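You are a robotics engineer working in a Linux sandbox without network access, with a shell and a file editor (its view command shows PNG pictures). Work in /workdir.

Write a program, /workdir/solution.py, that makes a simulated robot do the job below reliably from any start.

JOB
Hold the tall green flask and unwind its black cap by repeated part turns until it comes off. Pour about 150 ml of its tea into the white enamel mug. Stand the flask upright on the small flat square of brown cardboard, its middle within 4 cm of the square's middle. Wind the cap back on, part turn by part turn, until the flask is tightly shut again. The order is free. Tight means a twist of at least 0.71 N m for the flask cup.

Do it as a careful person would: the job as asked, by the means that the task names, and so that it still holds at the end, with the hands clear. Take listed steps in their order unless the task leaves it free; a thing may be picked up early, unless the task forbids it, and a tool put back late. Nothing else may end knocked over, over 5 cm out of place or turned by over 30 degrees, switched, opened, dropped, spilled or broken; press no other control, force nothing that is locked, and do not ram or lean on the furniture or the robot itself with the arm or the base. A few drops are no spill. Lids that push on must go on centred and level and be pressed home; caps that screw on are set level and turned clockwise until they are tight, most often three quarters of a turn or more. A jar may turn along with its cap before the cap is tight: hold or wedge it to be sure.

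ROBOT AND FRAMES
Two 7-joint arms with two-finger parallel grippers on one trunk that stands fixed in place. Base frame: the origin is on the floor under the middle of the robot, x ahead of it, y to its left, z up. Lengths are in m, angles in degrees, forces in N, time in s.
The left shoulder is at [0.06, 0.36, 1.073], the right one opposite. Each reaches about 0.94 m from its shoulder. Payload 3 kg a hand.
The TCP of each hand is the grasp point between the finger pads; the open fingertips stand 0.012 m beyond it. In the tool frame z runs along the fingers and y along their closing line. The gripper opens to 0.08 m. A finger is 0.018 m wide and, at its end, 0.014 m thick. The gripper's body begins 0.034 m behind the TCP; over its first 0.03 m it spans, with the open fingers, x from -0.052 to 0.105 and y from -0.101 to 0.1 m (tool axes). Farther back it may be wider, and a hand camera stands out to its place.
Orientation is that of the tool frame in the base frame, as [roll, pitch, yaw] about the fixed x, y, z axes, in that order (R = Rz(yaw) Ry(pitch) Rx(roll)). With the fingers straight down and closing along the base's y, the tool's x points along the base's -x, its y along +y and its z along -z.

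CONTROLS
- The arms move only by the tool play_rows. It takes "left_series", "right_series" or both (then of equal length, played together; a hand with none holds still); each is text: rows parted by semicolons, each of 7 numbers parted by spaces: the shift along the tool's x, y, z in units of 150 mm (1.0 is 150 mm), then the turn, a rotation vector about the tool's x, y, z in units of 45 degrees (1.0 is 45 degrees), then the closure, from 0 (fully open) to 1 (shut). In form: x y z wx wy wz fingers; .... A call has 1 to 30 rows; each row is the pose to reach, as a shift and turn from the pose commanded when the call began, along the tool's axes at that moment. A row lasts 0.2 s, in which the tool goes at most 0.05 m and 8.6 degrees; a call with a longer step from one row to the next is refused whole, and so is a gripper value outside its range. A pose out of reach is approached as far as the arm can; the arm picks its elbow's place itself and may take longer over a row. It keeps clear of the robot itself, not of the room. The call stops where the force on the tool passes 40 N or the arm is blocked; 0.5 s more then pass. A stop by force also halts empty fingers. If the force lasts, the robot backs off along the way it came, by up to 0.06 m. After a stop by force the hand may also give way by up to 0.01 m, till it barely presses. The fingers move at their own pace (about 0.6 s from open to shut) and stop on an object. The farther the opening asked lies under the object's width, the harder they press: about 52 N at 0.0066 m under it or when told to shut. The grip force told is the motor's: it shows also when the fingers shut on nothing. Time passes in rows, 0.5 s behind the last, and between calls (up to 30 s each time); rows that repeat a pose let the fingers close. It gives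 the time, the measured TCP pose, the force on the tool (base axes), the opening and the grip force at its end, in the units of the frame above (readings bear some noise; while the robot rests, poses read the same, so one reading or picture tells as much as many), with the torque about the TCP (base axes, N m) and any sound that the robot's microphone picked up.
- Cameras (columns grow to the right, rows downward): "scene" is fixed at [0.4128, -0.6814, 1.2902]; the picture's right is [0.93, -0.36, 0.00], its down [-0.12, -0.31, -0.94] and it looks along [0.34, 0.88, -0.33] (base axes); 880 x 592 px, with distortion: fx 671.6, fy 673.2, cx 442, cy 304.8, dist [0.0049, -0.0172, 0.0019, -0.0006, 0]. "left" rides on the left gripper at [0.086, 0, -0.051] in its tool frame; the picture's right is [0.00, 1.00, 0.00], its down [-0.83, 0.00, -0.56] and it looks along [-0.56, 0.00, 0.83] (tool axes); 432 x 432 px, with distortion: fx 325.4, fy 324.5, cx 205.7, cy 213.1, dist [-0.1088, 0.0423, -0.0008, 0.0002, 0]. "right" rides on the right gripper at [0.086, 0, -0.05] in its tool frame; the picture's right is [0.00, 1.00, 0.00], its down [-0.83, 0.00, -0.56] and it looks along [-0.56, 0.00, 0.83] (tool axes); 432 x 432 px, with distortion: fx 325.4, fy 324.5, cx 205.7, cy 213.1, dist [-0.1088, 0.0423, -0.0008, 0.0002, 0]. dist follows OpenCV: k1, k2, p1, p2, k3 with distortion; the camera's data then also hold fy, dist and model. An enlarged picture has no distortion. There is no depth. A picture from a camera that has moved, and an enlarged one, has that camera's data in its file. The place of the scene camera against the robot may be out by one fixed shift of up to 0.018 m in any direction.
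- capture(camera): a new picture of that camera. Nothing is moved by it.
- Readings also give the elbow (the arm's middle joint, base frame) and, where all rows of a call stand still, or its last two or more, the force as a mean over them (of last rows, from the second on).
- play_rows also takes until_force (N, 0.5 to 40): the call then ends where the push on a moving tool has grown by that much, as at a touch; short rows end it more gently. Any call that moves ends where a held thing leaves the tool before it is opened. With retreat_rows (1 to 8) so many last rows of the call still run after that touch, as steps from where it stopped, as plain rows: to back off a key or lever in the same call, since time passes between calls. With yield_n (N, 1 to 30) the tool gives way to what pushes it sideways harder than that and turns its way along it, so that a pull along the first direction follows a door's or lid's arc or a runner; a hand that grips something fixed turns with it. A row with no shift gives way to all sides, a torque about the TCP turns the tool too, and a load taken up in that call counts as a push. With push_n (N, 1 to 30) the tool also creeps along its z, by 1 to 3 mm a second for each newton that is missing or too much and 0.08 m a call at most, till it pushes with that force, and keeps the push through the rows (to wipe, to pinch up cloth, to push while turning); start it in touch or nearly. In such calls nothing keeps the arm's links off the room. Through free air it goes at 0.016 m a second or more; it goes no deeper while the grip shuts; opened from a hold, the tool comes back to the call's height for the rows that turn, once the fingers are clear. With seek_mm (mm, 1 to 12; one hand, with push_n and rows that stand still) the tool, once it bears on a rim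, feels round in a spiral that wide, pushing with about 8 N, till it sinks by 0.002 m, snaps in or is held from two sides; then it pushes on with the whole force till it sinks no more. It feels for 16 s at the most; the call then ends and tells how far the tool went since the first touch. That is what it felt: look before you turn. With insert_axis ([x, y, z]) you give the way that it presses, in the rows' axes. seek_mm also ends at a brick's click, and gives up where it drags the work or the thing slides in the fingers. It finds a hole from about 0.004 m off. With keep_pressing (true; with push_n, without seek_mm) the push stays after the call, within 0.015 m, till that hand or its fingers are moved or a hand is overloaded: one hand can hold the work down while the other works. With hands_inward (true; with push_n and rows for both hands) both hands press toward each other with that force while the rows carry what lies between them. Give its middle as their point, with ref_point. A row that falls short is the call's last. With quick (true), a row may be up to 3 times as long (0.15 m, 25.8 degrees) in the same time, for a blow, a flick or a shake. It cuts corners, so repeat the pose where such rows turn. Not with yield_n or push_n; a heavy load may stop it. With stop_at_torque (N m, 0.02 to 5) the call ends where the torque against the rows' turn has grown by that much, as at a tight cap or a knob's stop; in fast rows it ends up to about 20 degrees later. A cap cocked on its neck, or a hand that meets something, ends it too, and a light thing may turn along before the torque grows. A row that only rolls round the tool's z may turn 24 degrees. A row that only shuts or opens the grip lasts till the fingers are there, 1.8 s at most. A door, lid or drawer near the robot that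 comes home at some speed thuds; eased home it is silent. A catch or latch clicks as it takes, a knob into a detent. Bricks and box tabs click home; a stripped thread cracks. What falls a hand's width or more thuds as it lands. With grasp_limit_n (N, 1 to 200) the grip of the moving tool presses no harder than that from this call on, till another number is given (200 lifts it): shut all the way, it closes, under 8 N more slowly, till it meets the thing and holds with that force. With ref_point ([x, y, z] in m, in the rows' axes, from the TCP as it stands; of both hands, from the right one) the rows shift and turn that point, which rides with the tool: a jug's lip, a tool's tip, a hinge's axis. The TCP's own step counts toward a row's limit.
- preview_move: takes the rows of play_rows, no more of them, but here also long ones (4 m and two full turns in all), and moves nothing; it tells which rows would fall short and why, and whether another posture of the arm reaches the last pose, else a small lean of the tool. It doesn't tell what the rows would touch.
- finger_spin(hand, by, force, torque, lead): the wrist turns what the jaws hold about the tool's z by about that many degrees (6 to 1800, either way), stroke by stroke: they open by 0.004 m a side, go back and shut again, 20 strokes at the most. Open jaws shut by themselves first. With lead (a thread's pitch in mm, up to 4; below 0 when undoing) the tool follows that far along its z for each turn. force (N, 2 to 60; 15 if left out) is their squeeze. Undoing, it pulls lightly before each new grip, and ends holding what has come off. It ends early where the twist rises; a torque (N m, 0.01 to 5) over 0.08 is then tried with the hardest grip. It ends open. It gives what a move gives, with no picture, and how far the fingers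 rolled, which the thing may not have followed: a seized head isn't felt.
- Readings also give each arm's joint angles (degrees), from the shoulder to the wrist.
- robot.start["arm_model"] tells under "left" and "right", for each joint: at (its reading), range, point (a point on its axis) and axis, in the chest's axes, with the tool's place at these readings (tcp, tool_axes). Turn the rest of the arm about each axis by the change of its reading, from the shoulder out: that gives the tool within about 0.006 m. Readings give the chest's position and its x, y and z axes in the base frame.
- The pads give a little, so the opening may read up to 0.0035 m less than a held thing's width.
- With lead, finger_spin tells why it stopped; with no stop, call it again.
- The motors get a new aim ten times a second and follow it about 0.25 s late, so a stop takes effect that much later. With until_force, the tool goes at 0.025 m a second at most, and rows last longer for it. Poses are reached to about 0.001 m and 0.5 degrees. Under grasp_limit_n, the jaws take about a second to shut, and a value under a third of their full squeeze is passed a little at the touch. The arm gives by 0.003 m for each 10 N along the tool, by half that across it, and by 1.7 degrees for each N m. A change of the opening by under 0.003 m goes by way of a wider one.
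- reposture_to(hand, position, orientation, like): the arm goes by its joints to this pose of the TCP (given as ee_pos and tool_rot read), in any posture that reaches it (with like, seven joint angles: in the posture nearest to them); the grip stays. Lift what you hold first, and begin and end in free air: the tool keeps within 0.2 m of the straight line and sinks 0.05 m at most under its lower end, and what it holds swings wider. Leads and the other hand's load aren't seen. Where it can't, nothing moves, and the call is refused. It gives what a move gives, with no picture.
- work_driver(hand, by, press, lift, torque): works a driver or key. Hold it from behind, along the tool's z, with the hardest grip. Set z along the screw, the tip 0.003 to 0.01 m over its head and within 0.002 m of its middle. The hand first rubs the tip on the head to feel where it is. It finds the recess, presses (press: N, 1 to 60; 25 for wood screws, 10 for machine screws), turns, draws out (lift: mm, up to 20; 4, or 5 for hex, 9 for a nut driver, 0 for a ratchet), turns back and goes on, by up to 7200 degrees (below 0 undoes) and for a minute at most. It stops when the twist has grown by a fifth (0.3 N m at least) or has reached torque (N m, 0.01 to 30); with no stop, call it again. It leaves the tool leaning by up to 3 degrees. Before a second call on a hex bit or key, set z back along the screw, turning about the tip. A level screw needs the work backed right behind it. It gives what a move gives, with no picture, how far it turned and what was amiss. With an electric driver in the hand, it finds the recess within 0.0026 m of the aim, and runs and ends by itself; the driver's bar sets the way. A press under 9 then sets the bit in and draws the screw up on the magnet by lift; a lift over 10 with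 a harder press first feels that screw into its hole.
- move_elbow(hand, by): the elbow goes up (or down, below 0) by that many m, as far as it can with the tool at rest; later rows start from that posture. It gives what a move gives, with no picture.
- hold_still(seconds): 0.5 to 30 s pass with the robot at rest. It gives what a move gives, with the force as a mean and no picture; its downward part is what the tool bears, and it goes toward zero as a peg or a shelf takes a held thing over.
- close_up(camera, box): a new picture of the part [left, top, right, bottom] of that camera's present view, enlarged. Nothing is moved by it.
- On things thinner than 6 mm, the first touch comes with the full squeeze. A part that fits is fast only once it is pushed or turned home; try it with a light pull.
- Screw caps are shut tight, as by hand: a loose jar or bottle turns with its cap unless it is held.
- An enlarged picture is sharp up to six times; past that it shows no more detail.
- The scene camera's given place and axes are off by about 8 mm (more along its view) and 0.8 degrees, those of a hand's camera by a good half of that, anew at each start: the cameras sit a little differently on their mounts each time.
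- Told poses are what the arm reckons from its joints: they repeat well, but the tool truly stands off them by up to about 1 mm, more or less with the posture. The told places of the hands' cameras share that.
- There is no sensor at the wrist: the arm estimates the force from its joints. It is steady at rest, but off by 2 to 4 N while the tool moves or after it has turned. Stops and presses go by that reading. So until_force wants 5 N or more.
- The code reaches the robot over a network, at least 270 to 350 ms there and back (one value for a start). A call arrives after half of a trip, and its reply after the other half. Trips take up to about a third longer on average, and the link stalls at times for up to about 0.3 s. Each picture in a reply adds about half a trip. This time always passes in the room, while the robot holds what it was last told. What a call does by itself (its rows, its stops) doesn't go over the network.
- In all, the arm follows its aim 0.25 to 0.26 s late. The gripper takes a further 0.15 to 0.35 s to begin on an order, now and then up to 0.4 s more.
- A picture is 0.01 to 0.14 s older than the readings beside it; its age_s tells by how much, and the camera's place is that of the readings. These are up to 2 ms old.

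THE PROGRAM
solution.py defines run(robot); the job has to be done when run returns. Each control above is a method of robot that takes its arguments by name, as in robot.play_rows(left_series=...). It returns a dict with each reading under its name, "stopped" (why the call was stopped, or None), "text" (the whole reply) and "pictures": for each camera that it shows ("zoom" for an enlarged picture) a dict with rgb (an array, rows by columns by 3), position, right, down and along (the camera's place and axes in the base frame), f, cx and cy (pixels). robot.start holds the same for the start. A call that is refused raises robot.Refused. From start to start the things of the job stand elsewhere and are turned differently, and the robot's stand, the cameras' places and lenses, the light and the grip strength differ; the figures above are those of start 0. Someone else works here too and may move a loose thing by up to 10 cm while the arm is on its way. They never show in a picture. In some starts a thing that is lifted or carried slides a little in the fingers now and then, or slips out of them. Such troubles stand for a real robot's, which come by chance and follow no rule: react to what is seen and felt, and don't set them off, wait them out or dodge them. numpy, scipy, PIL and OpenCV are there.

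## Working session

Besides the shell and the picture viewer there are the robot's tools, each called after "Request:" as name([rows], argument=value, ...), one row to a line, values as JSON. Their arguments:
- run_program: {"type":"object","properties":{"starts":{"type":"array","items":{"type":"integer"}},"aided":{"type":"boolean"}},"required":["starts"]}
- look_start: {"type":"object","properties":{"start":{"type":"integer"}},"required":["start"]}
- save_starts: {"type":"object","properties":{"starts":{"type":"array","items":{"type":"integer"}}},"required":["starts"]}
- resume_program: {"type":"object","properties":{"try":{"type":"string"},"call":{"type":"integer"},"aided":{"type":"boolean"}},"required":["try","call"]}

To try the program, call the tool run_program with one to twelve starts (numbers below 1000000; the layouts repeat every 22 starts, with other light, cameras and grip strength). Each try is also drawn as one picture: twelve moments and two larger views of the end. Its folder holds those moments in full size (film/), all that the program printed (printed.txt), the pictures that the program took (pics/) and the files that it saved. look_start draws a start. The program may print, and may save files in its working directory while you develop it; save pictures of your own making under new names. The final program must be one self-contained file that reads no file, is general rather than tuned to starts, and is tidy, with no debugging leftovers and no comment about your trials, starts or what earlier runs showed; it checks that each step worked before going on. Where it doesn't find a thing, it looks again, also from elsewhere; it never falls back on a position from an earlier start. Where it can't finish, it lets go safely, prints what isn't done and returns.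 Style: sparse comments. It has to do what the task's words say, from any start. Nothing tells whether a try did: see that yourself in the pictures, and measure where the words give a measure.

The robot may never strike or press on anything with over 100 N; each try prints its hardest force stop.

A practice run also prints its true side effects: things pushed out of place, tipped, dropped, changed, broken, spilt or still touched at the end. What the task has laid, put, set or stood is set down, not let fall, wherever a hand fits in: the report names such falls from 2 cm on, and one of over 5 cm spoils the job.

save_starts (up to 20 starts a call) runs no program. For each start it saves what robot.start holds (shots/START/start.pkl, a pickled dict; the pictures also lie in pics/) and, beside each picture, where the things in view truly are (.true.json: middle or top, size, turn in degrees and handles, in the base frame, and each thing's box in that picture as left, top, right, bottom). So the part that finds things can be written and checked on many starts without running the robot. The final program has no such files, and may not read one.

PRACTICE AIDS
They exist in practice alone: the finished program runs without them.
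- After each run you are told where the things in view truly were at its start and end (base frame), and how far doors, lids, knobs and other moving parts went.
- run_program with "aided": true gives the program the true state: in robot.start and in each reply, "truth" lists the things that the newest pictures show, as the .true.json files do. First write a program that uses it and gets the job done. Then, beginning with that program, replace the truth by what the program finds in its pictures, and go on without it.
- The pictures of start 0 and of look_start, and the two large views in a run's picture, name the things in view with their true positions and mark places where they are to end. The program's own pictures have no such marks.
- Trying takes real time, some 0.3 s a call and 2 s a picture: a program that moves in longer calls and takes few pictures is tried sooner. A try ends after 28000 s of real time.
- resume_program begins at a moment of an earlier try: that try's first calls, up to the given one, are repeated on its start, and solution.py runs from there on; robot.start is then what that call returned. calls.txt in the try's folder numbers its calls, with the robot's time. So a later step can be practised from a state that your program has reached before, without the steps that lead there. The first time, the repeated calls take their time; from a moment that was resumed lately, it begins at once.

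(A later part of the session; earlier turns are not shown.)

```bash
cd /workdir; sed -n 880,1260p solution.py
```

```text
            left.move(self.cap_pose(0.045, roll, *place))
            left.move(self.cap_pose(0, roll, *place), until_force=22)
        else:
            left.move(self.cap_pose(0.002, roll, self.foot, right.axes))
        left.grip(1, grasp_limit_n=200)
        if not left.holding:
            raise Setback("the fingers missed the cap")

    def swing_back(self, tcp, axes, closure=1):
        """Let go of the cap, roll back to this pose and grip it again."""
        left = self.left
        roll = Rotation.from_matrix(left.axes.T @ axes).as_rotvec(degrees=True)[2]
        sink = (tcp - left.tcp) @ left.axes[:, 2]
        left.play([[0, 0, 0, 0, 0, 0, 0], [0, 0, sink, 0, 0, 0, 0], *rolls(0, roll, 21, 0, shift=sink),
                   [0, 0, sink, 0, 0, roll, closure]], grasp_limit_n=200)

    def twist(self):
        """The torque between the two hands about the flask's axis."""
        return (self.left.reading("ft_torque") - self.right.reading("ft_torque")) @ self.right.axes[:, 0] / 2

    def over_seat(self, above):
        """The left hand with the cap, as it now sits in the fingers, this far above its seat on the neck."""
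        (tcp, axes), frame = self.seat, self.right.axes
        return self.foot + frame @ (tcp - axes @ self.cap_slide + [above, 0, 0]), frame @ axes

    def cap_has_slid(self):
        left = self.left
        middle = fit_held_cap(left.view(), left.tcp, left.axes) if left.holding and not self.slant else None
        if middle is not None:
            slide = middle * [1, 0, 1] - CAP_IN_HAND
            self.cap_slide = slide * (norm(slide) > 0.01)
        return self.cap_slide.any()

    def secure_cap(self):
        """A cap that has slid in the fingers goes back on the neck, to be gripped anew."""
        if self.cap_has_slid() and self.left.holding and self.failures[self.uncap] < TRIES / 2:
            self.lower_cap()
            raise Slip("the cap slid in the fingers")

    def uncap(self):
        left, right = self.left, self.right
        self.secure_flask()
        resumed = self.cap == LOOSE
        if resumed:
            self.grip_cap(-SWING)
        else:
            self.choose_station()
            self.grip_cap(SWING)
            self.cap = LOOSE
            left.play(rolls(0, -12, 3, 1) + rolls(-12, -2 * SWING, 18, 1, LEAD))
        for stroke in range(12):
            if left.stopped or not left.holding:
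                raise Setback("the cap jams")
            seat, axes = left.tcp, left.axes
            left.play([[0, 0, -0.005, 0, 0, 0, 1]] * 2)
            if (seat - left.tcp) @ left.axes[:, 2] > 0.0033:
                break
            if resumed and not stroke:
                # A thread that has only just taken jams unless it is first wound in a little.
                left.play(rolls(0, SWING, 8, 1, shift=0.005), stop_at_torque=0.4, grasp_limit_n=18)
                self.swing_back(seat, axes)
                continue
            left.play([[0, 0, 0.005, 0, 0, 0, 1], [0, 0, 0.005, 0, 0, 0, 0]]
                      + rolls(0, 2 * SWING, 20, 0, shift=0.005) + [[0, 0, 0.005, 0, 0, 2 * SWING, 1]]
                      + rolls(2 * SWING, 0, 20, 1, LEAD, shift=0.005))
        else:
            raise Setback("the cap does not come off")
        tcp, axes = (seat - right.tcp) @ right.axes, right.axes.T @ left.axes
        clear = seat + (CAP_CLEAR - LEAD) * right.axes[:, 0], left.axes
        if not left.follow([clear], until_force=15) and left.holding:
            left.follow([(seat, left.axes)], until_force=15)
            raise Setback("the cap does not come clear of the neck")
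        self.cap, self.slant = OFF, 0
        self.flask_has_slid()
        self.seat = tcp - self.foot_in_hand, axes
        self.secure_cap()
        if left.holding:
            clear = self.over_seat(CAP_CLEAR - LEAD)
            left.follow([clear, self.beside_neck(*clear)], step=0.02)
            self.secure_cap()

    def seat_cap(self):
        self.secure_flask()
        axis = self.present_flask()[1][:, 0]
        tcp, axes = self.over_seat(CAP_CLEAR - LEAD)
        if self.slant:
            self.swing_left(*overhead(tcp + 0.1 * (axis - axes[:, 2]), axes))
        else:
            self.swing_left(*self.beside_neck(tcp, axes))
        self.cap_has_slid()
        self.lower_cap()

    def lower_cap(self):
        """Bring the cap over the neck and lower it, feeling for the way in if it meets the rim."""
        left, axis = self.left, self.right.axes[:, 0]
        (seat, axes), clear = self.over_seat(0), self.over_seat(CAP_CLEAR - LEAD)
        left.move((left.tcp + max((clear[0] - left.tcp) @ axis, 0) * axis, axes), clear, step=0.02)
        left.move(clear)
        for width in (6, 10, 0):
            left.follow([(left.tcp - ((left.tcp - seat) @ axis + 0.003) * axis, axes)], step=0.004, until_force=8)
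            if not left.holding:
                raise Slip("the cap slipped out")
            if (left.tcp - seat) @ axis < 0.036:
                break
            if not width:
                left.move(clear)
                raise Setback("the cap does not go over the neck")
            left.play([[0, 0, 0, 0, 0, 0, 1]] * 5, push_n=6, seek_mm=width, insert_axis=(-axis @ axes).tolist())
        self.cap, self.cap_slide = LOOSE, np.zeros(3)
        left.grip(0)
        if self.slant:
            self.rest_left()

    def tighten(self):
        """Run the cap down with a light grip, then turn it home in small steps, weighing the twist."""
        left = self.left
        self.grip_cap(-SWING)
        seat, axes = self.cap_pose(0.002, -SWING, self.foot, self.right.axes)
        axis = -axes[:, 2]
        for _ in range(10):
            left.play(rolls(0, 2 * SWING, 14, 1), push_n=5, stop_at_torque=0.4, grasp_limit_n=18)
            if left.stopped:
                break
            self.swing_back(seat, axes)
        else:
            raise Setback("the cap's thread does not take")
        self.swing_back(seat - 0.002 * axis, axes, 0)
        left.play([[0, 0, 0, 0, 0, 3, 0]] * 4)
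        slack = self.twist()
        left.grip(1)
        for count in range(30):
            left.play([[0, 0, 0, 0, 0, 2, 1]] * 3)
            twist = self.twist() - slack
            if twist > 1.15 or (count > 8 and twist < 0.3):
                break
        left.grip(0)
        if twist < 0.95:
            raise Setback("the cap is not tight")
        self.cap = TIGHT
        left.move((seat + (CAP_CLEAR - LEAD) * axis, left.axes))

    # A cap that has slipped out

    @staticmethod
    def resting_poses(place):
        """The ways in which the cap can rest here: on the bench, or cocked on the flask's neck."""
        if place[2] > BENCH_Z + 0.1:
            return [(place, turn(level(way), tilt) @ UP) for way in range(0, 360, 20) for tilt in (5, 15, 25, 35)]
        return ([(np.r_[place[:2], BENCH_Z + CAP_HEIGHT / 2], axis) for axis in (UP, -UP)]
                + [(np.r_[place[:2], BENCH_Z + CAP_RADIUS], axis) for axis in level(np.arange(0, 360, 6))])

    def find_cap(self):
        left = self.left
        neck = self.foot + (FLASK_HEIGHT + 0.02) * self.right.axes[:, 0]
        places = np.vstack([grid(self.station, 0.6, BENCH_Z + 0.035, 0.005).reshape(-1, 3),
                            grid(neck, 0.03, neck[2], 0.005).reshape(-1, 3)])
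        places = places[abs(apart(places, SHOULDERS["left"]) - 0.7) < 0.22]
        for least, angle in product((0.7, 0.45), (0, -35, 40)):
            way = bearing(self.rim - left.first_pose[0]) + 35 + angle
            self.swing_left(left.first_pose[0], turn(UP, way) @ left.first_pose[1])
            place = spot_cap(left.view(), places, least)
            if place is not None:
                first = left.close_up(place, 0.16)
                self.watch(place, bearing(first.eye - place) - 50)
                found = fit_cap([first, left.close_up(place, 0.16)], self.resting_poses(place), 0.35)
                if found is not None:
                    return found
                places = places[norm(places - place) > 0.04]
        raise Setback("the cap is not to be seen")

    def has_room(self, tcp, axes):
        """Whether the left hand reaches this pose clear of the bench, the flask, the mug and the right hand."""
        hover = tcp - 0.07 * axes[:, 2]
        if axes[2, 2] > -0.55 or not 50 < heading(axes) < 330:
            return False
        if max(stretch("left", spot, axes) for spot in (tcp, hover, tcp + 0.075 * UP)) > MOST_STRETCH:
            return False
        wrist = tcp - 0.21 * axes[:, 2]
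        elbow = (wrist + SHOULDERS["left"]) / 2 + 0.1 * UP
        ways = [np.linspace(spot, overhead(spot, axes)[0], 4) for spot in (hover, tcp + 0.075 * UP)]
        own = np.vstack([hand_balls(spot, axes) for spot in np.vstack([tcp, *ways])]
                        + [np.linspace([*wrist, 0.1], [*elbow, 0.07], 5)[1:]])
        flask = [[*self.foot + height * self.right.axes[:, 0], 0.045] for height in np.linspace(0.02, 0.215, 6)]
        others = np.vstack([hand_balls(self.right.tcp, self.right.axes), flask, [*self.rim - 0.04 * UP, 0.066]])
        gaps = norm(own[:, None, :3] - others[:, :3]) - own[:, None, 3] - others[:, 3]
        return gaps.min() > 0 and (own[:, 2] - own[:, 3]).min() > BENCH_Z + 0.008

    def plan_grasp(self, middle, axis):
        """The steepest grasp that has room, if possible one that leaves the open end free."""
        frame, grasps = frame_about(axis), []
        for roll, slant in product(range(0, 360, 10), range(-140, 141, 10)):
            tcp, axes = cap_grasp(middle, frame, roll, slant)
            if self.has_room(tcp, axes):
                cost = (abs(slant) > 90) + axes[2, 2] + 0.1 * (slant > 0) - 0.02 * (axes * self.left.axes).sum()
                grasps.append((cost, tcp, axes, slant))
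        if not grasps:
            raise Setback("the cap lies out of reach")
        return min(grasps, key=lambda grasp: grasp[0])[1:]

    def fetch_cap(self):
        left = self.left
        self.cap_slide = np.zeros(3)
        self.rest_left()
        view, neck = self.right.view(), self.foot + self.right.axes @ [SHOULDER_HEIGHT + 0.018, 0, -NECK_RADIUS]
        if sample(view.green, view.project([neck]))[0] < 0.1:
            self.cap = LOOSE
            return
        middle, axis = self.find_cap()
        aside = self.rim + 0.14 * level(bearing(self.pour_place(0)[0] - self.rim) + 35)
        if middle[2] < BENCH_Z + 0.1 and apart(aside, middle) > apart(self.foot, middle) + 0.02:
            self.secure_flask()
            self.carry(aside)
        tcp, axes, self.slant = self.plan_grasp(middle, axis)
        hover = tcp - 0.07 * axes[:, 2], axes
        self.swing_left(*overhead(*hover))
        left.move(hover)
        closer = fit_cap([left.view()], [pose for pose in self.resting_poses(middle) if pose[1] @ axis > 0.93], 0.37)
        if closer is not None:
            spin = turn(np.cross(axis, closer[1]), 57.3)
            tcp, axes = closer[0] + spin @ (tcp - middle), spin @ axes
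        left.move((tcp - 0.065 * axes[:, 2], axes))
        left.follow([(tcp, axes)], until_force=15)
        if norm(left.tcp - tcp) < 0.006:
            left.grip(1, grasp_limit_n=200)
        if not left.holding:
            raise Setback("the fingers missed the cap")
        short = (left.tcp - tcp) @ axes * [1, 0, 1]
        tcp, axes = cap_grasp([CAP_MIDDLE + LEAD, 0, 0], np.eye(3), 160 if self.slant > 0 else -25, self.slant)
        self.seat = tcp + axes @ short, axes
        self.raise_left()

    def lay_cap(self):
        """Set the cap on bare wood near the left arm: on its side if it is held by its open end."""
        left = self.left
        self.failures[self.lay_cap] += 1
        places = bare_places(self.overview, self.station)
        places = sorted(places[apart(places, self.foot) > 0.15], key=lambda p: apart(p, SHOULDERS["left"]))
        lying = [(level(way) - np.tan(np.radians(dip)) * UP, CAP_RADIUS + 0.0003 * dip)
                 for dip in (0, 10, 20) for way in range(0, 360, 30)]
        rests = lying if abs(self.slant) > 40 else [(UP, CAP_HEIGHT / 2)]
        poses = (cap_grasp(place + height * UP, frame_about(unit(axis)), roll, self.slant)
                 for place, (axis, height), roll in product(places, rests, range(0, 360, 90)))
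        tcp, axes = next((pose for pose in poses if self.has_room(*pose)), (None, None))
        if tcp is None:
            raise Setback("there is no room to put the cap down")
        self.swing_left(*overhead(tcp, axes))
        left.move((tcp + 0.1 * UP, axes), (tcp + 0.05 * UP, axes))
        left.follow([(tcp - 0.007 * UP, axes)], step=0.003, until_force=7)
        left.grip(0)
        self.raise_left()

    # Pouring

    def pour_place(self, angle):
        """The flask tipped by this angle: as low as it clears the mug and the bench."""
        pivot = self.rim
        for _ in range(4):
            upright = side_axes(pivot)
            pivot = self.rim * [1, 1, 0] - 0.115 * upright[:, 1]
        frame = upright @ turn(UP, angle)
        underside = [(x, BODY_RADIUS, 0) for x in np.linspace(0, 0.197, 20)]
        underside += [(x, NECK_RADIUS, 0) for x in np.linspace(0.2, FLASK_HEIGHT, 7)]
        hand = [(x, y, z) for x in (-0.022, 0, 0.022) for y, z in ((0.066, 0), (0.07, -0.034), (0.103, -0.034))]
        foot = pivot - 0.15 * frame[:, 0]
        hull = foot + np.vstack([underside, hand - self.foot_in_hand]) @ frame.T
        floor = BENCH_Z + np.interp(apart(hull, self.rim), [0.052, 0.075], [RIM_HEIGHT + 0.016, CARRY])
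        return foot + (floor - hull[:, 2]).max() * UP, frame

    def tip(self, angle):
        if angle or self.tipped:
            angles = np.linspace(self.tipped, angle, int(abs(angle - self.tipped) / 7) + 2)[1:]
            self.tipped = angle
            self.move_flask(*map(self.pour_place, angles))

    def sees_mug(self, side):
        """Aim the left camera at the mug, following it if it has moved; tells whether it is in sight."""
        for _ in range(3):
            self.watch(self.rim - 0.02 * UP, bearing(self.pour_place(0)[1][:, 2]) + side)
            view = self.left.close_up(self.rim, 0.08)
            rim = spot_mug([view], self.rim, 0.03)
            rim = None if rim is None else fit_rim(view, rim, 0.002)
            if rim is not None:
                self.rim = rim
                return True
            rim = spot_mug([self.left.view()], self.rim, 0.15)
            if rim is None:
                break
            self.rim = rim
        return False

    def approach_mug(self):
        self.sees_mug(25)
        for side in (25, 25, 0, 60, 25):
            self.carry(self.pour_place(0)[0])
            if self.sees_mug(side) and apart(self.foot, self.pour_place(0)[0]) < 0.005:
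                return
        raise Setback("the mug is not to be seen")

    def gauge(self):
        view = self.left.close_up(self.rim - 0.01 * UP, 0.065)
        rim = fit_rim(view, self.rim)
        if rim is None or apart(rim, self.rim) > 0.004:
            raise Setback("the mug is not where it was")
        volume = tea_volume(view, rim)
        if volume is None or volume < self.poured - 25:
            raise Setback("the tea's level is not to be seen")
        gain, self.poured = max(volume - self.poured, 0), volume
        return gain

    def pour(self):
        self.secure_flask()
        self.approach_mug()
        try:
            self.tip(self.pour_angle)
            if self.flask_has_slid():
                raise Slip("the flask slid in the fingers")
            gain = self.gauge()
            while self.tipped < 100 and self.poured + 0.4 * min(gain, 15) < TEA_ML - 11:
                wanted = np.clip(0.4 * (TEA_ML - self.poured), 5, 30)
                self.pour_angle = self.tipped
                self.tip(self.tipped + np.clip((wanted - 0.7 * gain) / 15, -1, 1.2 if self.poured else 2))
                gain = self.gauge()
        finally:
            self.tip(0)
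        self.gauge()
        print(f"The mug holds about {self.poured:.0f} ml.")
        if not self.filled:
            raise Setback("too little tea is in the mug")

    # Putting the flask away

    def stand(self):
        right = self.right
        self.watch(self.card, bearing(side_axes(self.card)[:, 2]) + 40)
        self.refresh(self.left.view())
        self.secure_flask()
        if apart(self.foot, self.card) > 0.012:
            self.carry(self.card)
        self.release_flask()
        right.move((right.tcp - 0.06 * right.axes[:, 2] + 0.04 * UP, right.axes))
        views = [right.view(), self.left.view()]
        gone = card_is_gone(views, self.card)
        found, card = fit_flask(views[0], self.flask), spot_card(views, self.card, 0.2, 0.2 if gone else 0.55)
        if card is not None:
            self.card, gone = card, False
        if gone or found is None or apart(found[0], self.card) > 0.025:
            raise Setback("the flask does not stand on the cardboard")
        self.stood = True

    def withdraw(self):
        """Leave the flask standing on the bench, with both hands clear of it."""
        for retreat in (self.raise_left, self.release_flask):
            self.attempt(retreat)

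    def attempt(self, step):
        try:
            step()
            return True
        except (Setback, self.robot.Refused) as setback:
            print(f"{step.__name__}: {setback}")
            self.failures[step] += getattr(setback, "tries", 1)
            self.grip_in_doubt = True
            return False


def run(robot):
    job = Job(robot)
    for _ in range(50):
        step = job.next_step()
        if step is None:
            break
        if not job.attempt(step):
            job.attempt(job.rest_left)
    job.withdraw()
    for done, part in ((job.filled, "the tea is not poured"), (job.cap == TIGHT, "the flask is not tightly shut"),
                       (job.stood, "the flask is not on the cardboard")):
        if not done:
            print(f"Not done: {part}.")
```

```bash
cd /workdir; cp solution.py dev/final_054.py; mkdir -p dev/bak054; cp dev/vision.py dev/arms.py dev/job.py dev/bak054/; python3 -c "
import random
random.seed(20261223)
s=[22*random.randrange(1000,45000)+k for k in range(22)]
random.shuffle(s)
print(s[:11]);print(s[11:])
"; ls runs | tail -5; cat dev/sm.sh
```

```text
[131669, 761939, 191584, 979949, 824103, 984632, 168241, 754289, 170880, 120608, 754008]
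[61724, 960223, 454230, 416912, 819334, 263129, 814001, 953607, 78758, 87576, 513319]
052_start8
052_start810075
053_start10
053_start20
053_start8
# one line per run
for d in $(ls -d /workdir/runs/$1_* | sort -t t -k3 -n); do f=$d/printed.txt; echo "$(basename $d): $(grep -o 'about [0-9]*' $f | tr '\n' ' ') tw $(grep '## tw' $f | tail -1 | cut -c7-) x$(grep -c '## tw' $f) seated $(grep '## seated' $f | cut -c11- | tr '\n' ' ') $(grep -E 'SETBACK|REFUS|Error|heard|leant|Not done' $f | sed 's/^ *//' | cut -c1-70 | uniq -c | sed 's/^ *//' | tr '\n' '|')"; done
```

Request:
run_program(starts=[131669,761939,191584,979949,824103,984632,168241,754289,170880,120608,754008])

```text
start 131669: the program ran to its end; ended at 207 s after 134 calls; force stops 0; side effects: none; picture: runs/054_start131669/film.png
truly, at the start (base frame, m): vacuum flask middle [0.742, -0.028, 0.926], turned 179.0 degrees; enamel mug middle [0.813, -0.185, 0.841], turned 0.0 degrees; cardboard scrap middle [0.646, -0.115, 0.802], turned -9.0 degrees; flask cup middle [0.742, -0.028, 1.032], turned 179.0 degrees; grey tongue panel middle [0.7, -0.385, 0.801], its own corners [[0.772, -0.404, 0.801], [0.767, -0.352, 0.801], [0.638, -0.358, 0.801], [0.645, -0.425, 0.801]], 100% lying open; grey tongue panel middle [0.699, -0.29, 0.801], its own corners [[0.77, -0.316, 0.801], [0.77, -0.264, 0.801], [0.641, -0.256, 0.801], [0.641, -0.324, 0.801]], 100% lying open; grey tongue panel middle [0.7, -0.48, 0.801], its own corners [[0.774, -0.491, 0.801], [0.763, -0.44, 0.801], [0.635, -0.46, 0.801], [0.649, -0.525, 0.801]], 100% lying open; kitchen scale tare button middle [0.674, 0.275, 0.819], slid to -0.0 (shut 0.0, open 0.002)
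truly, at the end (base frame, m): vacuum flask middle [0.646, -0.124, 0.93], turned 167.0 degrees; enamel mug middle [0.813, -0.185, 0.841], turned 0.0 degrees; cardboard scrap middle [0.651, -0.117, 0.802], turned -9.0 degrees; flask cup middle [0.646, -0.124, 1.036], turned -147.0 degrees; grey tongue panel middle [0.699, -0.29, 0.801], its own corners [[0.77, -0.316, 0.801], [0.77, -0.264, 0.801], [0.641, -0.256, 0.801], [0.641, -0.324, 0.801]], 100% lying open; grey tongue panel middle [0.7, -0.385, 0.801], its own corners [[0.772, -0.404, 0.801], [0.767, -0.352, 0.801], [0.638, -0.358, 0.801], [0.645, -0.425, 0.801]], 100% lying open; grey tongue panel middle [0.7, -0.48, 0.801], its own corners [[0.774, -0.491, 0.801], [0.763, -0.44, 0.801], [0.635, -0.46, 0.801], [0.649, -0.525, 0.801]], 100% lying open; lot card middle [0.86, -0.25, 0.8], turned -90.0 degrees; kitchen scale tare button middle [0.674, 0.275, 0.819], slid to -0.0 (shut 0.0, open 0.002); open plastic bag middle [0.777, 0.117, 0.824]; right top drawer middle [0.785, -0.43, 0.664], slid to 0.0 (shut 0.0, open 0.33); rubber stamp middle [0.98, -0.295, 0.839], turned -90.0 degrees
truly, parts that move: kitchen scale tare button slides from 0 (shut) to 2 (open) mm: -0 at the start, -0 to -0 on the way, -0 at the end; middle top drawer slides from 0 (shut) to 330 (open) mm: 0 at the start, 0 to 0 on the way, 0 at the end; right top drawer slides from 0 (shut) to 330 (open) mm: 0 at the start, 0 to 0 on the way, 0 at the end
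The mug holds about 154 ml.

start 761939: the program ran to its end; ended at 212 s after 135 calls; force stops 0; side effects: none; picture: runs/054_start761939/film.png
truly, at the start (base frame, m): vacuum flask middle [0.812, 0.014, 0.926], turned 161.0 degrees; enamel mug middle [0.813, -0.135, 0.841], turned 0.0 degrees; cardboard scrap middle [0.652, -0.106, 0.802], turned -2.0 degrees; flask cup middle [0.812, 0.014, 1.032], turned 161.0 degrees; open plastic bag middle [0.777, 0.167, 0.824]; grey tongue panel middle [0.7, -0.335, 0.801], its own corners [[0.772, -0.354, 0.801], [0.767, -0.302, 0.801], [0.638, -0.308, 0.801], [0.645, -0.375, 0.801]], 100% lying open; grey tongue panel middle [0.699, -0.24, 0.801], its own corners [[0.77, -0.266, 0.801], [0.77, -0.214, 0.801], [0.641, -0.206, 0.801], [0.641, -0.274, 0.801]], 100% lying open; kitchen scale tare button middle [0.674, 0.325, 0.819], slid to -0.0 (shut 0.0, open 0.002); grey tongue panel middle [0.7, -0.43, 0.801], its own corners [[0.774, -0.441, 0.801], [0.763, -0.39, 0.801], [0.635, -0.41, 0.801], [0.649, -0.475, 0.801]], 100% lying open
truly, at the end (base frame, m): vacuum flask middle [0.651, -0.109, 0.93], turned 161.0 degrees; enamel mug middle [0.813, -0.135, 0.841], turned 0.0 degrees; cardboard scrap middle [0.656, -0.106, 0.802], turned -2.0 degrees; flask cup middle [0.651, -0.109, 1.036], turned -154.0 degrees; grey tongue panel middle [0.699, -0.24, 0.801], its own corners [[0.77, -0.266, 0.801], [0.77, -0.214, 0.801], [0.641, -0.206, 0.801], [0.641, -0.274, 0.801]], 100% lying open; grey tongue panel middle [0.7, -0.335, 0.801], its own corners [[0.772, -0.354, 0.801], [0.767, -0.302, 0.801], [0.638, -0.308, 0.801], [0.645, -0.375, 0.801]], 100% lying open; grey tongue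 panel middle [0.7, -0.43, 0.801], its own corners [[0.774, -0.441, 0.801], [0.763, -0.39, 0.801], [0.635, -0.41, 0.801], [0.649, -0.475, 0.801]], 100% lying open; lot card middle [0.86, -0.2, 0.8], turned -90.0 degrees; kitchen scale tare button middle [0.674, 0.325, 0.819], slid to -0.0 (shut 0.0, open 0.002); open plastic bag middle [0.777, 0.167, 0.824]; right top drawer middle [0.785, -0.38, 0.664], slid to 0.0 (shut 0.0, open 0.33); rubber stamp middle [0.98, -0.245, 0.839], turned -90.0 degrees
truly, parts that move: kitchen scale tare button slides from 0 (shut) to 2 (open) mm: -0 at the start, -0 to -0 on the way, -0 at the end; middle top drawer slides from 0 (shut) to 330 (open) mm: 0 at the start, 0 to 0 on the way, 0 at the end; right top drawer slides from 0 (shut) to 330 (open) mm: 0 at the start, 0 to 0 on the way, 0 at the end
The mug holds about 150 ml.

start 191584: the program ran to its end; ended at 200 s after 133 calls; force stops 0; side effects: none; picture: runs/054_start191584/film.png
truly, at the start (base frame, m): vacuum flask middle [0.774, -0.071, 0.926], turned -76.0 degrees; enamel mug middle [0.763, -0.185, 0.841], turned 0.0 degrees; cardboard scrap middle [0.608, -0.143, 0.802], turned 23.0 degrees; flask cup middle [0.774, -0.071, 1.032], turned -76.0 degrees; grey tongue panel middle [0.649, -0.29, 0.801], its own corners [[0.72, -0.316, 0.801], [0.72, -0.264, 0.801], [0.591, -0.256, 0.801], [0.591, -0.324, 0.801]], 100% lying open; grey tongue panel middle [0.65, -0.385, 0.801], its own corners [[0.722, -0.404, 0.801], [0.717, -0.352, 0.801], [0.588, -0.358, 0.801], [0.595, -0.425, 0.801]], 100% lying open; grey tongue panel middle [0.65, -0.48, 0.801], its own corners [[0.724, -0.491, 0.801], [0.713, -0.44, 0.801], [0.585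, -0.46, 0.801], [0.599, -0.525, 0.801]], 100% lying open
truly, at the end (base frame, m): vacuum flask middle [0.605, -0.143, 0.93], turned -72.0 degrees; enamel mug middle [0.763, -0.185, 0.841], turned 0.0 degrees; cardboard scrap middle [0.609, -0.142, 0.802], turned 24.0 degrees; flask cup middle [0.605, -0.143, 1.036], turned -32.0 degrees; grey tongue panel middle [0.649, -0.29, 0.801], its own corners [[0.72, -0.316, 0.801], [0.72, -0.264, 0.801], [0.591, -0.256, 0.801], [0.591, -0.324, 0.801]], 100% lying open; grey tongue panel middle [0.65, -0.385, 0.801], its own corners [[0.722, -0.404, 0.801], [0.717, -0.352, 0.801], [0.588, -0.358, 0.801], [0.595, -0.425, 0.801]], 100% lying open; lot card middle [0.81, -0.25, 0.8], turned -90.0 degrees; kitchen scale tare button middle [0.624, 0.275, 0.819], slid to -0.0 (shut 0.0, open 0.002); open plastic bag middle [0.727, 0.117, 0.824]; right top drawer middle [0.735, -0.43, 0.664], slid to 0.0 (shut 0.0, open 0.33)
truly, parts that move: middle top drawer slides from 0 (shut) to 330 (open) mm: 0 at the start, 0 to 0 on the way, 0 at the end; right top drawer slides from 0 (shut) to 330 (open) mm: 0 at the start, 0 to 0 on the way, 0 at the end; kitchen scale tare button slides from 0 (shut) to 2 (open) mm: -0 at the start, -0 to -0 on the way, -0 at the end
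The mug holds about 150 ml.

start 979949: the program ran to its end; ended at 203 s after 138 calls; force stops 0; side effects: none; picture: runs/054_start979949/film.png
truly, at the start (base frame, m): vacuum flask middle [0.854, 0.015, 0.926], turned -96.0 degrees; enamel mug middle [0.863, -0.135, 0.841], turned 0.0 degrees; cardboard scrap middle [0.695, -0.079, 0.802], turned 151.0 degrees
truly, at the end (base frame, m): vacuum flask middle [0.698, -0.083, 0.93], turned -97.0 degrees; enamel mug middle [0.863, -0.135, 0.841], turned 0.0 degrees; cardboard scrap middle [0.696, -0.078, 0.802], turned 151.0 degrees; flask cup middle [0.698, -0.083, 1.036], turned -49.0 degrees; grey tongue panel middle [0.749, -0.24, 0.801], its own corners [[0.82, -0.266, 0.801], [0.82, -0.214, 0.801], [0.691, -0.206, 0.801], [0.691, -0.274, 0.801]], 100% lying open; grey tongue panel middle [0.75, -0.335, 0.801], its own corners [[0.822, -0.354, 0.801], [0.817, -0.302, 0.801], [0.688, -0.308, 0.801], [0.695, -0.375, 0.801]], 100% lying open; lot card middle [0.91, -0.2, 0.8], turned -90.0 degrees; kitchen scale tare button middle [0.724, 0.325, 0.819], slid to -0.0 (shut 0.0, open 0.002); open plastic bag middle [0.827, 0.167, 0.824]; right top drawer middle [0.835, -0.38, 0.664], slid to 0.0 (shut 0.0, open 0.33); rubber stamp middle [1.03, -0.245, 0.839], turned -90.0 degrees
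truly, parts that move: middle top drawer slides from 0 (shut) to 330 (open) mm: 0 at the start, 0 to 0 on the way, 0 at the end; right top drawer slides from 0 (shut) to 330 (open) mm: 0 at the start, 0 to 0 on the way, 0 at the end; kitchen scale tare button slides from 0 (shut) to 2 (open) mm: -0 at the start, -0 to -0 on the way, -0 at the end
The mug holds about 157 ml.

start 824103: the program ran to its end; ended at 204 s after 130 calls; force stops 0; side effects: none; picture: runs/054_start824103/film.png
truly, at the start (base frame, m): vacuum flask middle [0.749, -0.032, 0.926], turned -79.0 degrees; enamel mug middle [0.763, -0.185, 0.841], turned 0.0 degrees; cardboard scrap middle [0.624, -0.145, 0.802], turned 42.0 degrees; flask cup middle [0.749, -0.032, 1.032], turned -80.0 degrees; open plastic bag middle [0.727, 0.117, 0.824]; kitchen scale tare button middle [0.624, 0.275, 0.819], slid to -0.0 (shut 0.0, open 0.002)
truly, at the end (base frame, m): vacuum flask middle [0.624, -0.142, 0.93], turned -72.0 degrees; enamel mug middle [0.763, -0.185, 0.841], turned 0.0 degrees; cardboard scrap middle [0.636, -0.15, 0.802], turned 42.0 degrees; flask cup middle [0.624, -0.142, 1.036], turned -39.0 degrees; grey tongue panel middle [0.649, -0.29, 0.801], its own corners [[0.72, -0.316, 0.801], [0.72, -0.264, 0.801], [0.591, -0.256, 0.801], [0.591, -0.324, 0.801]], 100% lying open; grey tongue panel middle [0.65, -0.385, 0.801], its own corners [[0.722, -0.404, 0.801], [0.717, -0.352, 0.801], [0.588, -0.358, 0.801], [0.595, -0.425, 0.801]], 100% lying open; grey tongue panel middle [0.65, -0.48, 0.801], its own corners [[0.724, -0.491, 0.801], [0.713, -0.44, 0.801], [0.585, -0.46, 0.801], [0.599, -0.525, 0.801]], 100% lying open; lot card middle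 [0.81, -0.25, 0.8], turned -90.0 degrees; kitchen scale tare button middle [0.624, 0.275, 0.819], slid to -0.0 (shut 0.0, open 0.002); open plastic bag middle [0.727, 0.117, 0.824]; right top drawer middle [0.735, -0.43, 0.664], slid to 0.0 (shut 0.0, open 0.33); rubber stamp middle [0.93, -0.295, 0.839], turned -90.0 degrees; ink pad middle [0.91, -0.41, 0.808], turned 0.0 degrees; kitchen scale middle [0.71, 0.33, 0.809], turned -90.0 degrees
truly, parts that move: kitchen scale tare button slides from 0 (shut) to 2 (open) mm: -0 at the start, -0 to -0 on the way, -0 at the end; middle top drawer slides from 0 (shut) to 330 (open) mm: 0 at the start, 0 to 0 on the way, 0 at the end; right top drawer slides from 0 (shut) to 330 (open) mm: 0 at the start, 0 to 0 on the way, 0 at the end
The mug holds about 150 ml.

start 984632: the program ran to its end; ended at 208 s after 132 calls; force stops 0; side effects: none; picture: runs/054_start984632/film.png
truly, at the start (base frame, m): vacuum flask middle [0.843, 0.012, 0.926], turned -85.0 degrees; enamel mug middle [0.863, -0.085, 0.841], turned 0.0 degrees; cardboard scrap middle [0.708, -0.076, 0.802], turned -62.0 degrees; flask cup middle [0.843, 0.012, 1.032], turned -85.0 degrees; kitchen scale tare button middle [0.724, 0.375, 0.819], slid to -0.0 (shut 0.0, open 0.002)
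truly, at the end (base frame, m): vacuum flask middle [0.702, -0.077, 0.93], turned -82.0 degrees; enamel mug middle [0.863, -0.085, 0.841], turned 0.0 degrees; cardboard scrap middle [0.709, -0.075, 0.802], turned -62.0 degrees; flask cup middle [0.702, -0.077, 1.036], turned -35.0 degrees; grey tongue panel middle [0.749, -0.19, 0.801], its own corners [[0.82, -0.216, 0.801], [0.82, -0.164, 0.801], [0.691, -0.156, 0.801], [0.691, -0.224, 0.801]], 100% lying open; grey tongue panel middle [0.75, -0.285, 0.801], its own corners [[0.822, -0.304, 0.801], [0.817, -0.252, 0.801], [0.688, -0.258, 0.801], [0.695, -0.325, 0.801]], 100% lying open; lot card middle [0.91, -0.15, 0.8], turned -90.0 degrees; open plastic bag middle [0.827, 0.217, 0.824]; right top drawer middle [0.835, -0.33, 0.664], slid to 0.0 (shut 0.0, open 0.33); kitchen scale tare button middle [0.724, 0.375, 0.819], slid to -0.0 (shut 0.0, open 0.002)
truly, parts that move: kitchen scale tare button slides from 0 (shut) to 2 (open) mm: -0 at the start, -0 to -0 on the way, -0 at the end; middle top drawer slides from 0 (shut) to 330 (open) mm: 0 at the start, 0 to 0 on the way, 0 at the end; right top drawer slides from 0 (shut) to 330 (open) mm: 0 at the start, 0 to 0 on the way, 0 at the end
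The mug holds about 152 ml.

start 168241: the program ran to its end; ended at 188 s after 124 calls; force stops 0; side effects: none; picture: runs/054_start168241/film.png
truly, at the start (base frame, m): vacuum flask middle [0.735, -0.023, 0.926], turned 74.0 degrees; enamel mug middle [0.763, -0.135, 0.841], turned 0.0 degrees; cardboard scrap middle [0.612, -0.034, 0.802], turned 88.0 degrees; flask cup middle [0.735, -0.023, 1.032], turned 73.0 degrees; open plastic bag middle [0.727, 0.167, 0.824]; kitchen scale tare button middle [0.624, 0.325, 0.819], slid to -0.0 (shut 0.0, open 0.002)
truly, at the end (base frame, m): vacuum flask middle [0.612, -0.034, 0.93], turned 79.0 degrees; enamel mug middle [0.763, -0.135, 0.841], turned 0.0 degrees; cardboard scrap middle [0.613, -0.034, 0.802], turned 88.0 degrees; flask cup middle [0.612, -0.034, 1.036], turned 125.0 degrees; grey tongue panel middle [0.649, -0.24, 0.801], its own corners [[0.72, -0.266, 0.801], [0.72, -0.214, 0.801], [0.591, -0.206, 0.801], [0.591, -0.274, 0.801]], 100% lying open; grey tongue panel middle [0.65, -0.335, 0.801], its own corners [[0.722, -0.354, 0.801], [0.717, -0.302, 0.801], [0.588, -0.308, 0.801], [0.595, -0.375, 0.801]], 100% lying open; lot card middle [0.81, -0.2, 0.8], turned -90.0 degrees; grey tongue panel middle [0.65, -0.43, 0.801], its own corners [[0.724, -0.441, 0.801], [0.713, -0.39, 0.801], [0.585, -0.41, 0.801], [0.599, -0.475, 0.801]], 100% lying open; kitchen scale tare button middle [0.624, 0.325, 0.819], slid to -0.0 (shut 0.0, open 0.002); open plastic bag middle [0.727, 0.167, 0.824]; middle top drawer middle [0.734, 0.04, 0.664], slid to 0.0 (shut 0.0, open 0.33); right top drawer middle [0.735, -0.38, 0.664], slid to 0.0 (shut 0.0, open 0.33)
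truly, parts that move: kitchen scale tare button slides from 0 (shut) to 2 (open) mm: -0 at the start, -0 to -0 on the way, -0 at the end; middle top drawer slides from 0 (shut) to 330 (open) mm: 0 at the start, 0 to 0 on the way, 0 at the end; right top drawer slides from 0 (shut) to 330 (open) mm: 0 at the start, 0 to 0 on the way, 0 at the end
The mug holds about 145 ml.

start 754289: the program ran to its end; ended at 207 s after 139 calls; force stops 0; side effects: none; picture: runs/054_start754289/film.png
truly, at the start (base frame, m): vacuum flask middle [0.608, -0.135, 0.926], turned -72.0 degrees; enamel mug middle [0.763, -0.135, 0.841], turned 0.0 degrees; cardboard scrap middle [0.695, 0.013, 0.802], turned -166.0 degrees; flask cup middle [0.608, -0.135, 1.032], turned -72.0 degrees
truly, at the end (base frame, m): vacuum flask middle [0.691, 0.015, 0.93], turned -64.0 degrees; enamel mug middle [0.763, -0.135, 0.841], turned 0.0 degrees; cardboard scrap middle [0.695, 0.013, 0.802], turned -166.0 degrees; flask cup middle [0.691, 0.015, 1.036], turned -18.0 degrees; grey tongue panel middle [0.649, -0.24, 0.801], its own corners [[0.72, -0.266, 0.801], [0.72, -0.214, 0.801], [0.591, -0.206, 0.801], [0.591, -0.274, 0.801]], 100% lying open; lot card middle [0.81, -0.2, 0.8], turned -90.0 degrees; grey tongue panel middle [0.65, -0.335, 0.801], its own corners [[0.722, -0.354, 0.801], [0.717, -0.302, 0.801], [0.588, -0.308, 0.801], [0.595, -0.375, 0.801]], 100% lying open; open plastic bag middle [0.727, 0.167, 0.824]; kitchen scale tare button middle [0.624, 0.325, 0.819], slid to -0.0 (shut 0.0, open 0.002); grey tongue panel middle [0.65, -0.43, 0.801], its own corners [[0.724, -0.441, 0.801], [0.713, -0.39, 0.801], [0.585, -0.41, 0.801],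 [0.599, -0.475, 0.801]], 100% lying open; rubber stamp middle [0.93, -0.245, 0.839], turned -90.0 degrees; middle top drawer middle [0.734, 0.04, 0.664], slid to 0.0 (shut 0.0, open 0.33); kitchen scale middle [0.71, 0.38, 0.809], turned -90.0 degrees; ink pad middle [0.91, -0.36, 0.808], turned 0.0 degrees; right top drawer middle [0.735, -0.38, 0.664], slid to 0.0 (shut 0.0, open 0.33); clipboard middle [1.02, -0.04, 0.809], turned 0.0 degrees
truly, parts that move: right top drawer slides from 0 (shut) to 330 (open) mm: 0 at the start, 0 to 0 on the way, 0 at the end; middle top drawer slides from 0 (shut) to 330 (open) mm: 0 at the start, 0 to 0 on the way, 0 at the end; kitchen scale tare button slides from 0 (shut) to 2 (open) mm: -0 at the start, -0 to -0 on the way, -0 at the end
The mug holds about 150 ml.

start 170880: the program ran to its end; ended at 214 s after 136 calls; force stops 0; side effects: none; picture: runs/054_start170880/film.png
truly, at the start (base frame, m): vacuum flask middle [0.9, -0.005, 0.926], turned 133.0 degrees; enamel mug middle [0.863, -0.135, 0.841], turned 0.0 degrees; cardboard scrap middle [0.771, -0.019, 0.802], turned 145.0 degrees
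truly, at the end (base frame, m): vacuum flask middle [0.769, -0.021, 0.93], turned 136.0 degrees; enamel mug middle [0.863, -0.135, 0.841], turned 0.0 degrees; cardboard scrap middle [0.772, -0.018, 0.802], turned 144.0 degrees; flask cup middle [0.769, -0.021, 1.036], turned -178.0 degrees; grey tongue panel middle [0.749, -0.24, 0.801], its own corners [[0.82, -0.266, 0.801], [0.82, -0.214, 0.801], [0.691, -0.206, 0.801], [0.691, -0.274, 0.801]], 100% lying open; grey tongue panel middle [0.75, -0.335, 0.801], its own corners [[0.822, -0.354, 0.801], [0.817, -0.302, 0.801], [0.688, -0.308, 0.801], [0.695, -0.375, 0.801]], 100% lying open; lot card middle [0.91, -0.2, 0.8], turned -90.0 degrees; grey tongue panel middle [0.75, -0.43, 0.801], its own corners [[0.824, -0.441, 0.801], [0.813, -0.39, 0.801], [0.685, -0.41, 0.801], [0.699, -0.475, 0.801]], 100% lying open; kitchen scale tare button middle [0.724, 0.325, 0.819], slid to -0.0 (shut 0.0, open 0.002); open plastic bag middle [0.827, 0.167, 0.824]; middle top drawer middle [0.834, 0.04, 0.664], slid to 0.0 (shut 0.0, open 0.33); kitchen scale middle [0.81, 0.38, 0.809], turned -90.0 degrees; ink pad middle [1.01, -0.36, 0.808], turned 0.0 degrees
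truly, parts that move: middle top drawer slides from 0 (shut) to 330 (open) mm: 0 at the start, 0 to 0 on the way, 0 at the end; right top drawer slides from 0 (shut) to 330 (open) mm: 0 at the start, 0 to 0 on the way, 0 at the end; kitchen scale tare button slides from 0 (shut) to 2 (open) mm: -0 at the start, -0 to -0 on the way, -0 at the end
The mug holds about 154 ml.

start 120608: the program ran to its end; ended at 220 s after 137 calls; force stops 0; side effects: none; picture: runs/054_start120608/film.png
truly, at the start (base frame, m): vacuum flask middle [0.775, -0.006, 0.926], turned -35.0 degrees; enamel mug middle [0.763, -0.135, 0.841], turned 0.0 degrees; cardboard scrap middle [0.596, -0.115, 0.802], turned 151.0 degrees; flask cup middle [0.775, -0.006, 1.032], turned -36.0 degrees; kitchen scale tare button middle [0.624, 0.325, 0.819], slid to -0.0 (shut 0.0, open 0.002); open plastic bag middle [0.727, 0.167, 0.824]
truly, at the end (base frame, m): vacuum flask middle [0.595, -0.123, 0.93], turned -45.0 degrees; enamel mug middle [0.763, -0.135, 0.841], turned 0.0 degrees; cardboard scrap middle [0.598, -0.114, 0.802], turned 150.0 degrees; flask cup middle [0.595, -0.123, 1.036], turned 8.0 degrees; grey tongue panel middle [0.649, -0.24, 0.801], its own corners [[0.72, -0.266, 0.801], [0.72, -0.214, 0.801], [0.591, -0.206, 0.801], [0.591, -0.274, 0.801]], 100% lying open; grey tongue panel middle [0.65, -0.335, 0.801], its own corners [[0.722, -0.354, 0.801], [0.717, -0.302, 0.801], [0.588, -0.308, 0.801], [0.595, -0.375, 0.801]], 100% lying open; lot card middle [0.81, -0.2, 0.8], turned -90.0 degrees; kitchen scale tare button middle [0.624, 0.325, 0.819], slid to -0.0 (shut 0.0, open 0.002); open plastic bag middle [0.727, 0.167, 0.824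]; right top drawer middle [0.735, -0.38, 0.664], slid to 0.0 (shut 0.0, open 0.33); rubber stamp middle [0.93, -0.245, 0.839], turned -90.0 degrees
truly, parts that move: kitchen scale tare button slides from 0 (shut) to 2 (open) mm: -0 at the start, -0 to -0 on the way, -0 at the end; middle top drawer slides from 0 (shut) to 330 (open) mm: 0 at the start, 0 to 0 on the way, 0 at the end; right top drawer slides from 0 (shut) to 330 (open) mm: 0 at the start, 0 to 0 on the way, 0 at the end
The mug holds about 147 ml.

start 754008: the program ran to its end; ended at 213 s after 135 calls; force stops 0; side effects: none; picture: runs/054_start754008/film.png
truly, at the start (base frame, m): vacuum flask middle [0.837, -0.026, 0.926], turned -177.0 degrees; enamel mug middle [0.813, -0.135, 0.841], turned 0.0 degrees; cardboard scrap middle [0.665, -0.103, 0.802], turned 130.0 degrees; flask cup middle [0.837, -0.026, 1.032], turned -177.0 degrees; kitchen scale tare button middle [0.674, 0.325, 0.819], slid to -0.0 (shut 0.0, open 0.002); open plastic bag middle [0.777, 0.167, 0.824]; grey tongue panel middle [0.699, -0.24, 0.801], its own corners [[0.77, -0.266, 0.801], [0.77, -0.214, 0.801], [0.641, -0.206, 0.801], [0.641, -0.274, 0.801]], 100% lying open; grey tongue panel middle [0.7, -0.335, 0.801], its own corners [[0.772, -0.354, 0.801], [0.767, -0.302, 0.801], [0.638, -0.308, 0.801], [0.645, -0.375, 0.801]], 100% lying open
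truly, at the end (base frame, m): vacuum flask middle [0.669, -0.105, 0.93], turned -174.0 degrees; enamel mug middle [0.813, -0.135, 0.841], turned 0.0 degrees; cardboard scrap middle [0.671, -0.106, 0.802], turned 130.0 degrees; flask cup middle [0.669, -0.105, 1.036], turned -127.0 degrees; grey tongue panel middle [0.699, -0.24, 0.801], its own corners [[0.77, -0.266, 0.801], [0.77, -0.214, 0.801], [0.641, -0.206, 0.801], [0.641, -0.274, 0.801]], 100% lying open; grey tongue panel middle [0.7, -0.335, 0.801], its own corners [[0.772, -0.354, 0.801], [0.767, -0.302, 0.801], [0.638, -0.308, 0.801], [0.645, -0.375, 0.801]], 100% lying open; grey tongue panel middle [0.7, -0.43, 0.801], its own corners [[0.774, -0.441, 0.801], [0.763, -0.39, 0.801], [0.635, -0.41, 0.801], [0.649, -0.475, 0.801]], 100% lying open; lot card middle [0.86, -0.2, 0.8], turned -90.0 degrees; kitchen scale tare button middle [0.674, 0.325, 0.819], slid to -0.0 (shut 0.0, open 0.002); open plastic bag middle [0.777, 0.167, 0.824]; right top drawer middle [0.785, -0.38, 0.664], slid to 0.0 (shut 0.0, open 0.33); rubber stamp middle [0.98, -0.245, 0.839], turned -90.0 degrees; ink pad middle [0.96, -0.36, 0.808], turned 0.0 degrees
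truly, parts that move: kitchen scale tare button slides from 0 (shut) to 2 (open) mm: -0 at the start, -0 to -0 on the way, -0 at the end; middle top drawer slides from 0 (shut) to 330 (open) mm: 0 at the start, 0 to 0 on the way, 0 at the end; right top drawer slides from 0 (shut) to 330 (open) mm: 0 at the start, 0 to 0 on the way, 0 at the end
The mug holds about 157 ml.
```

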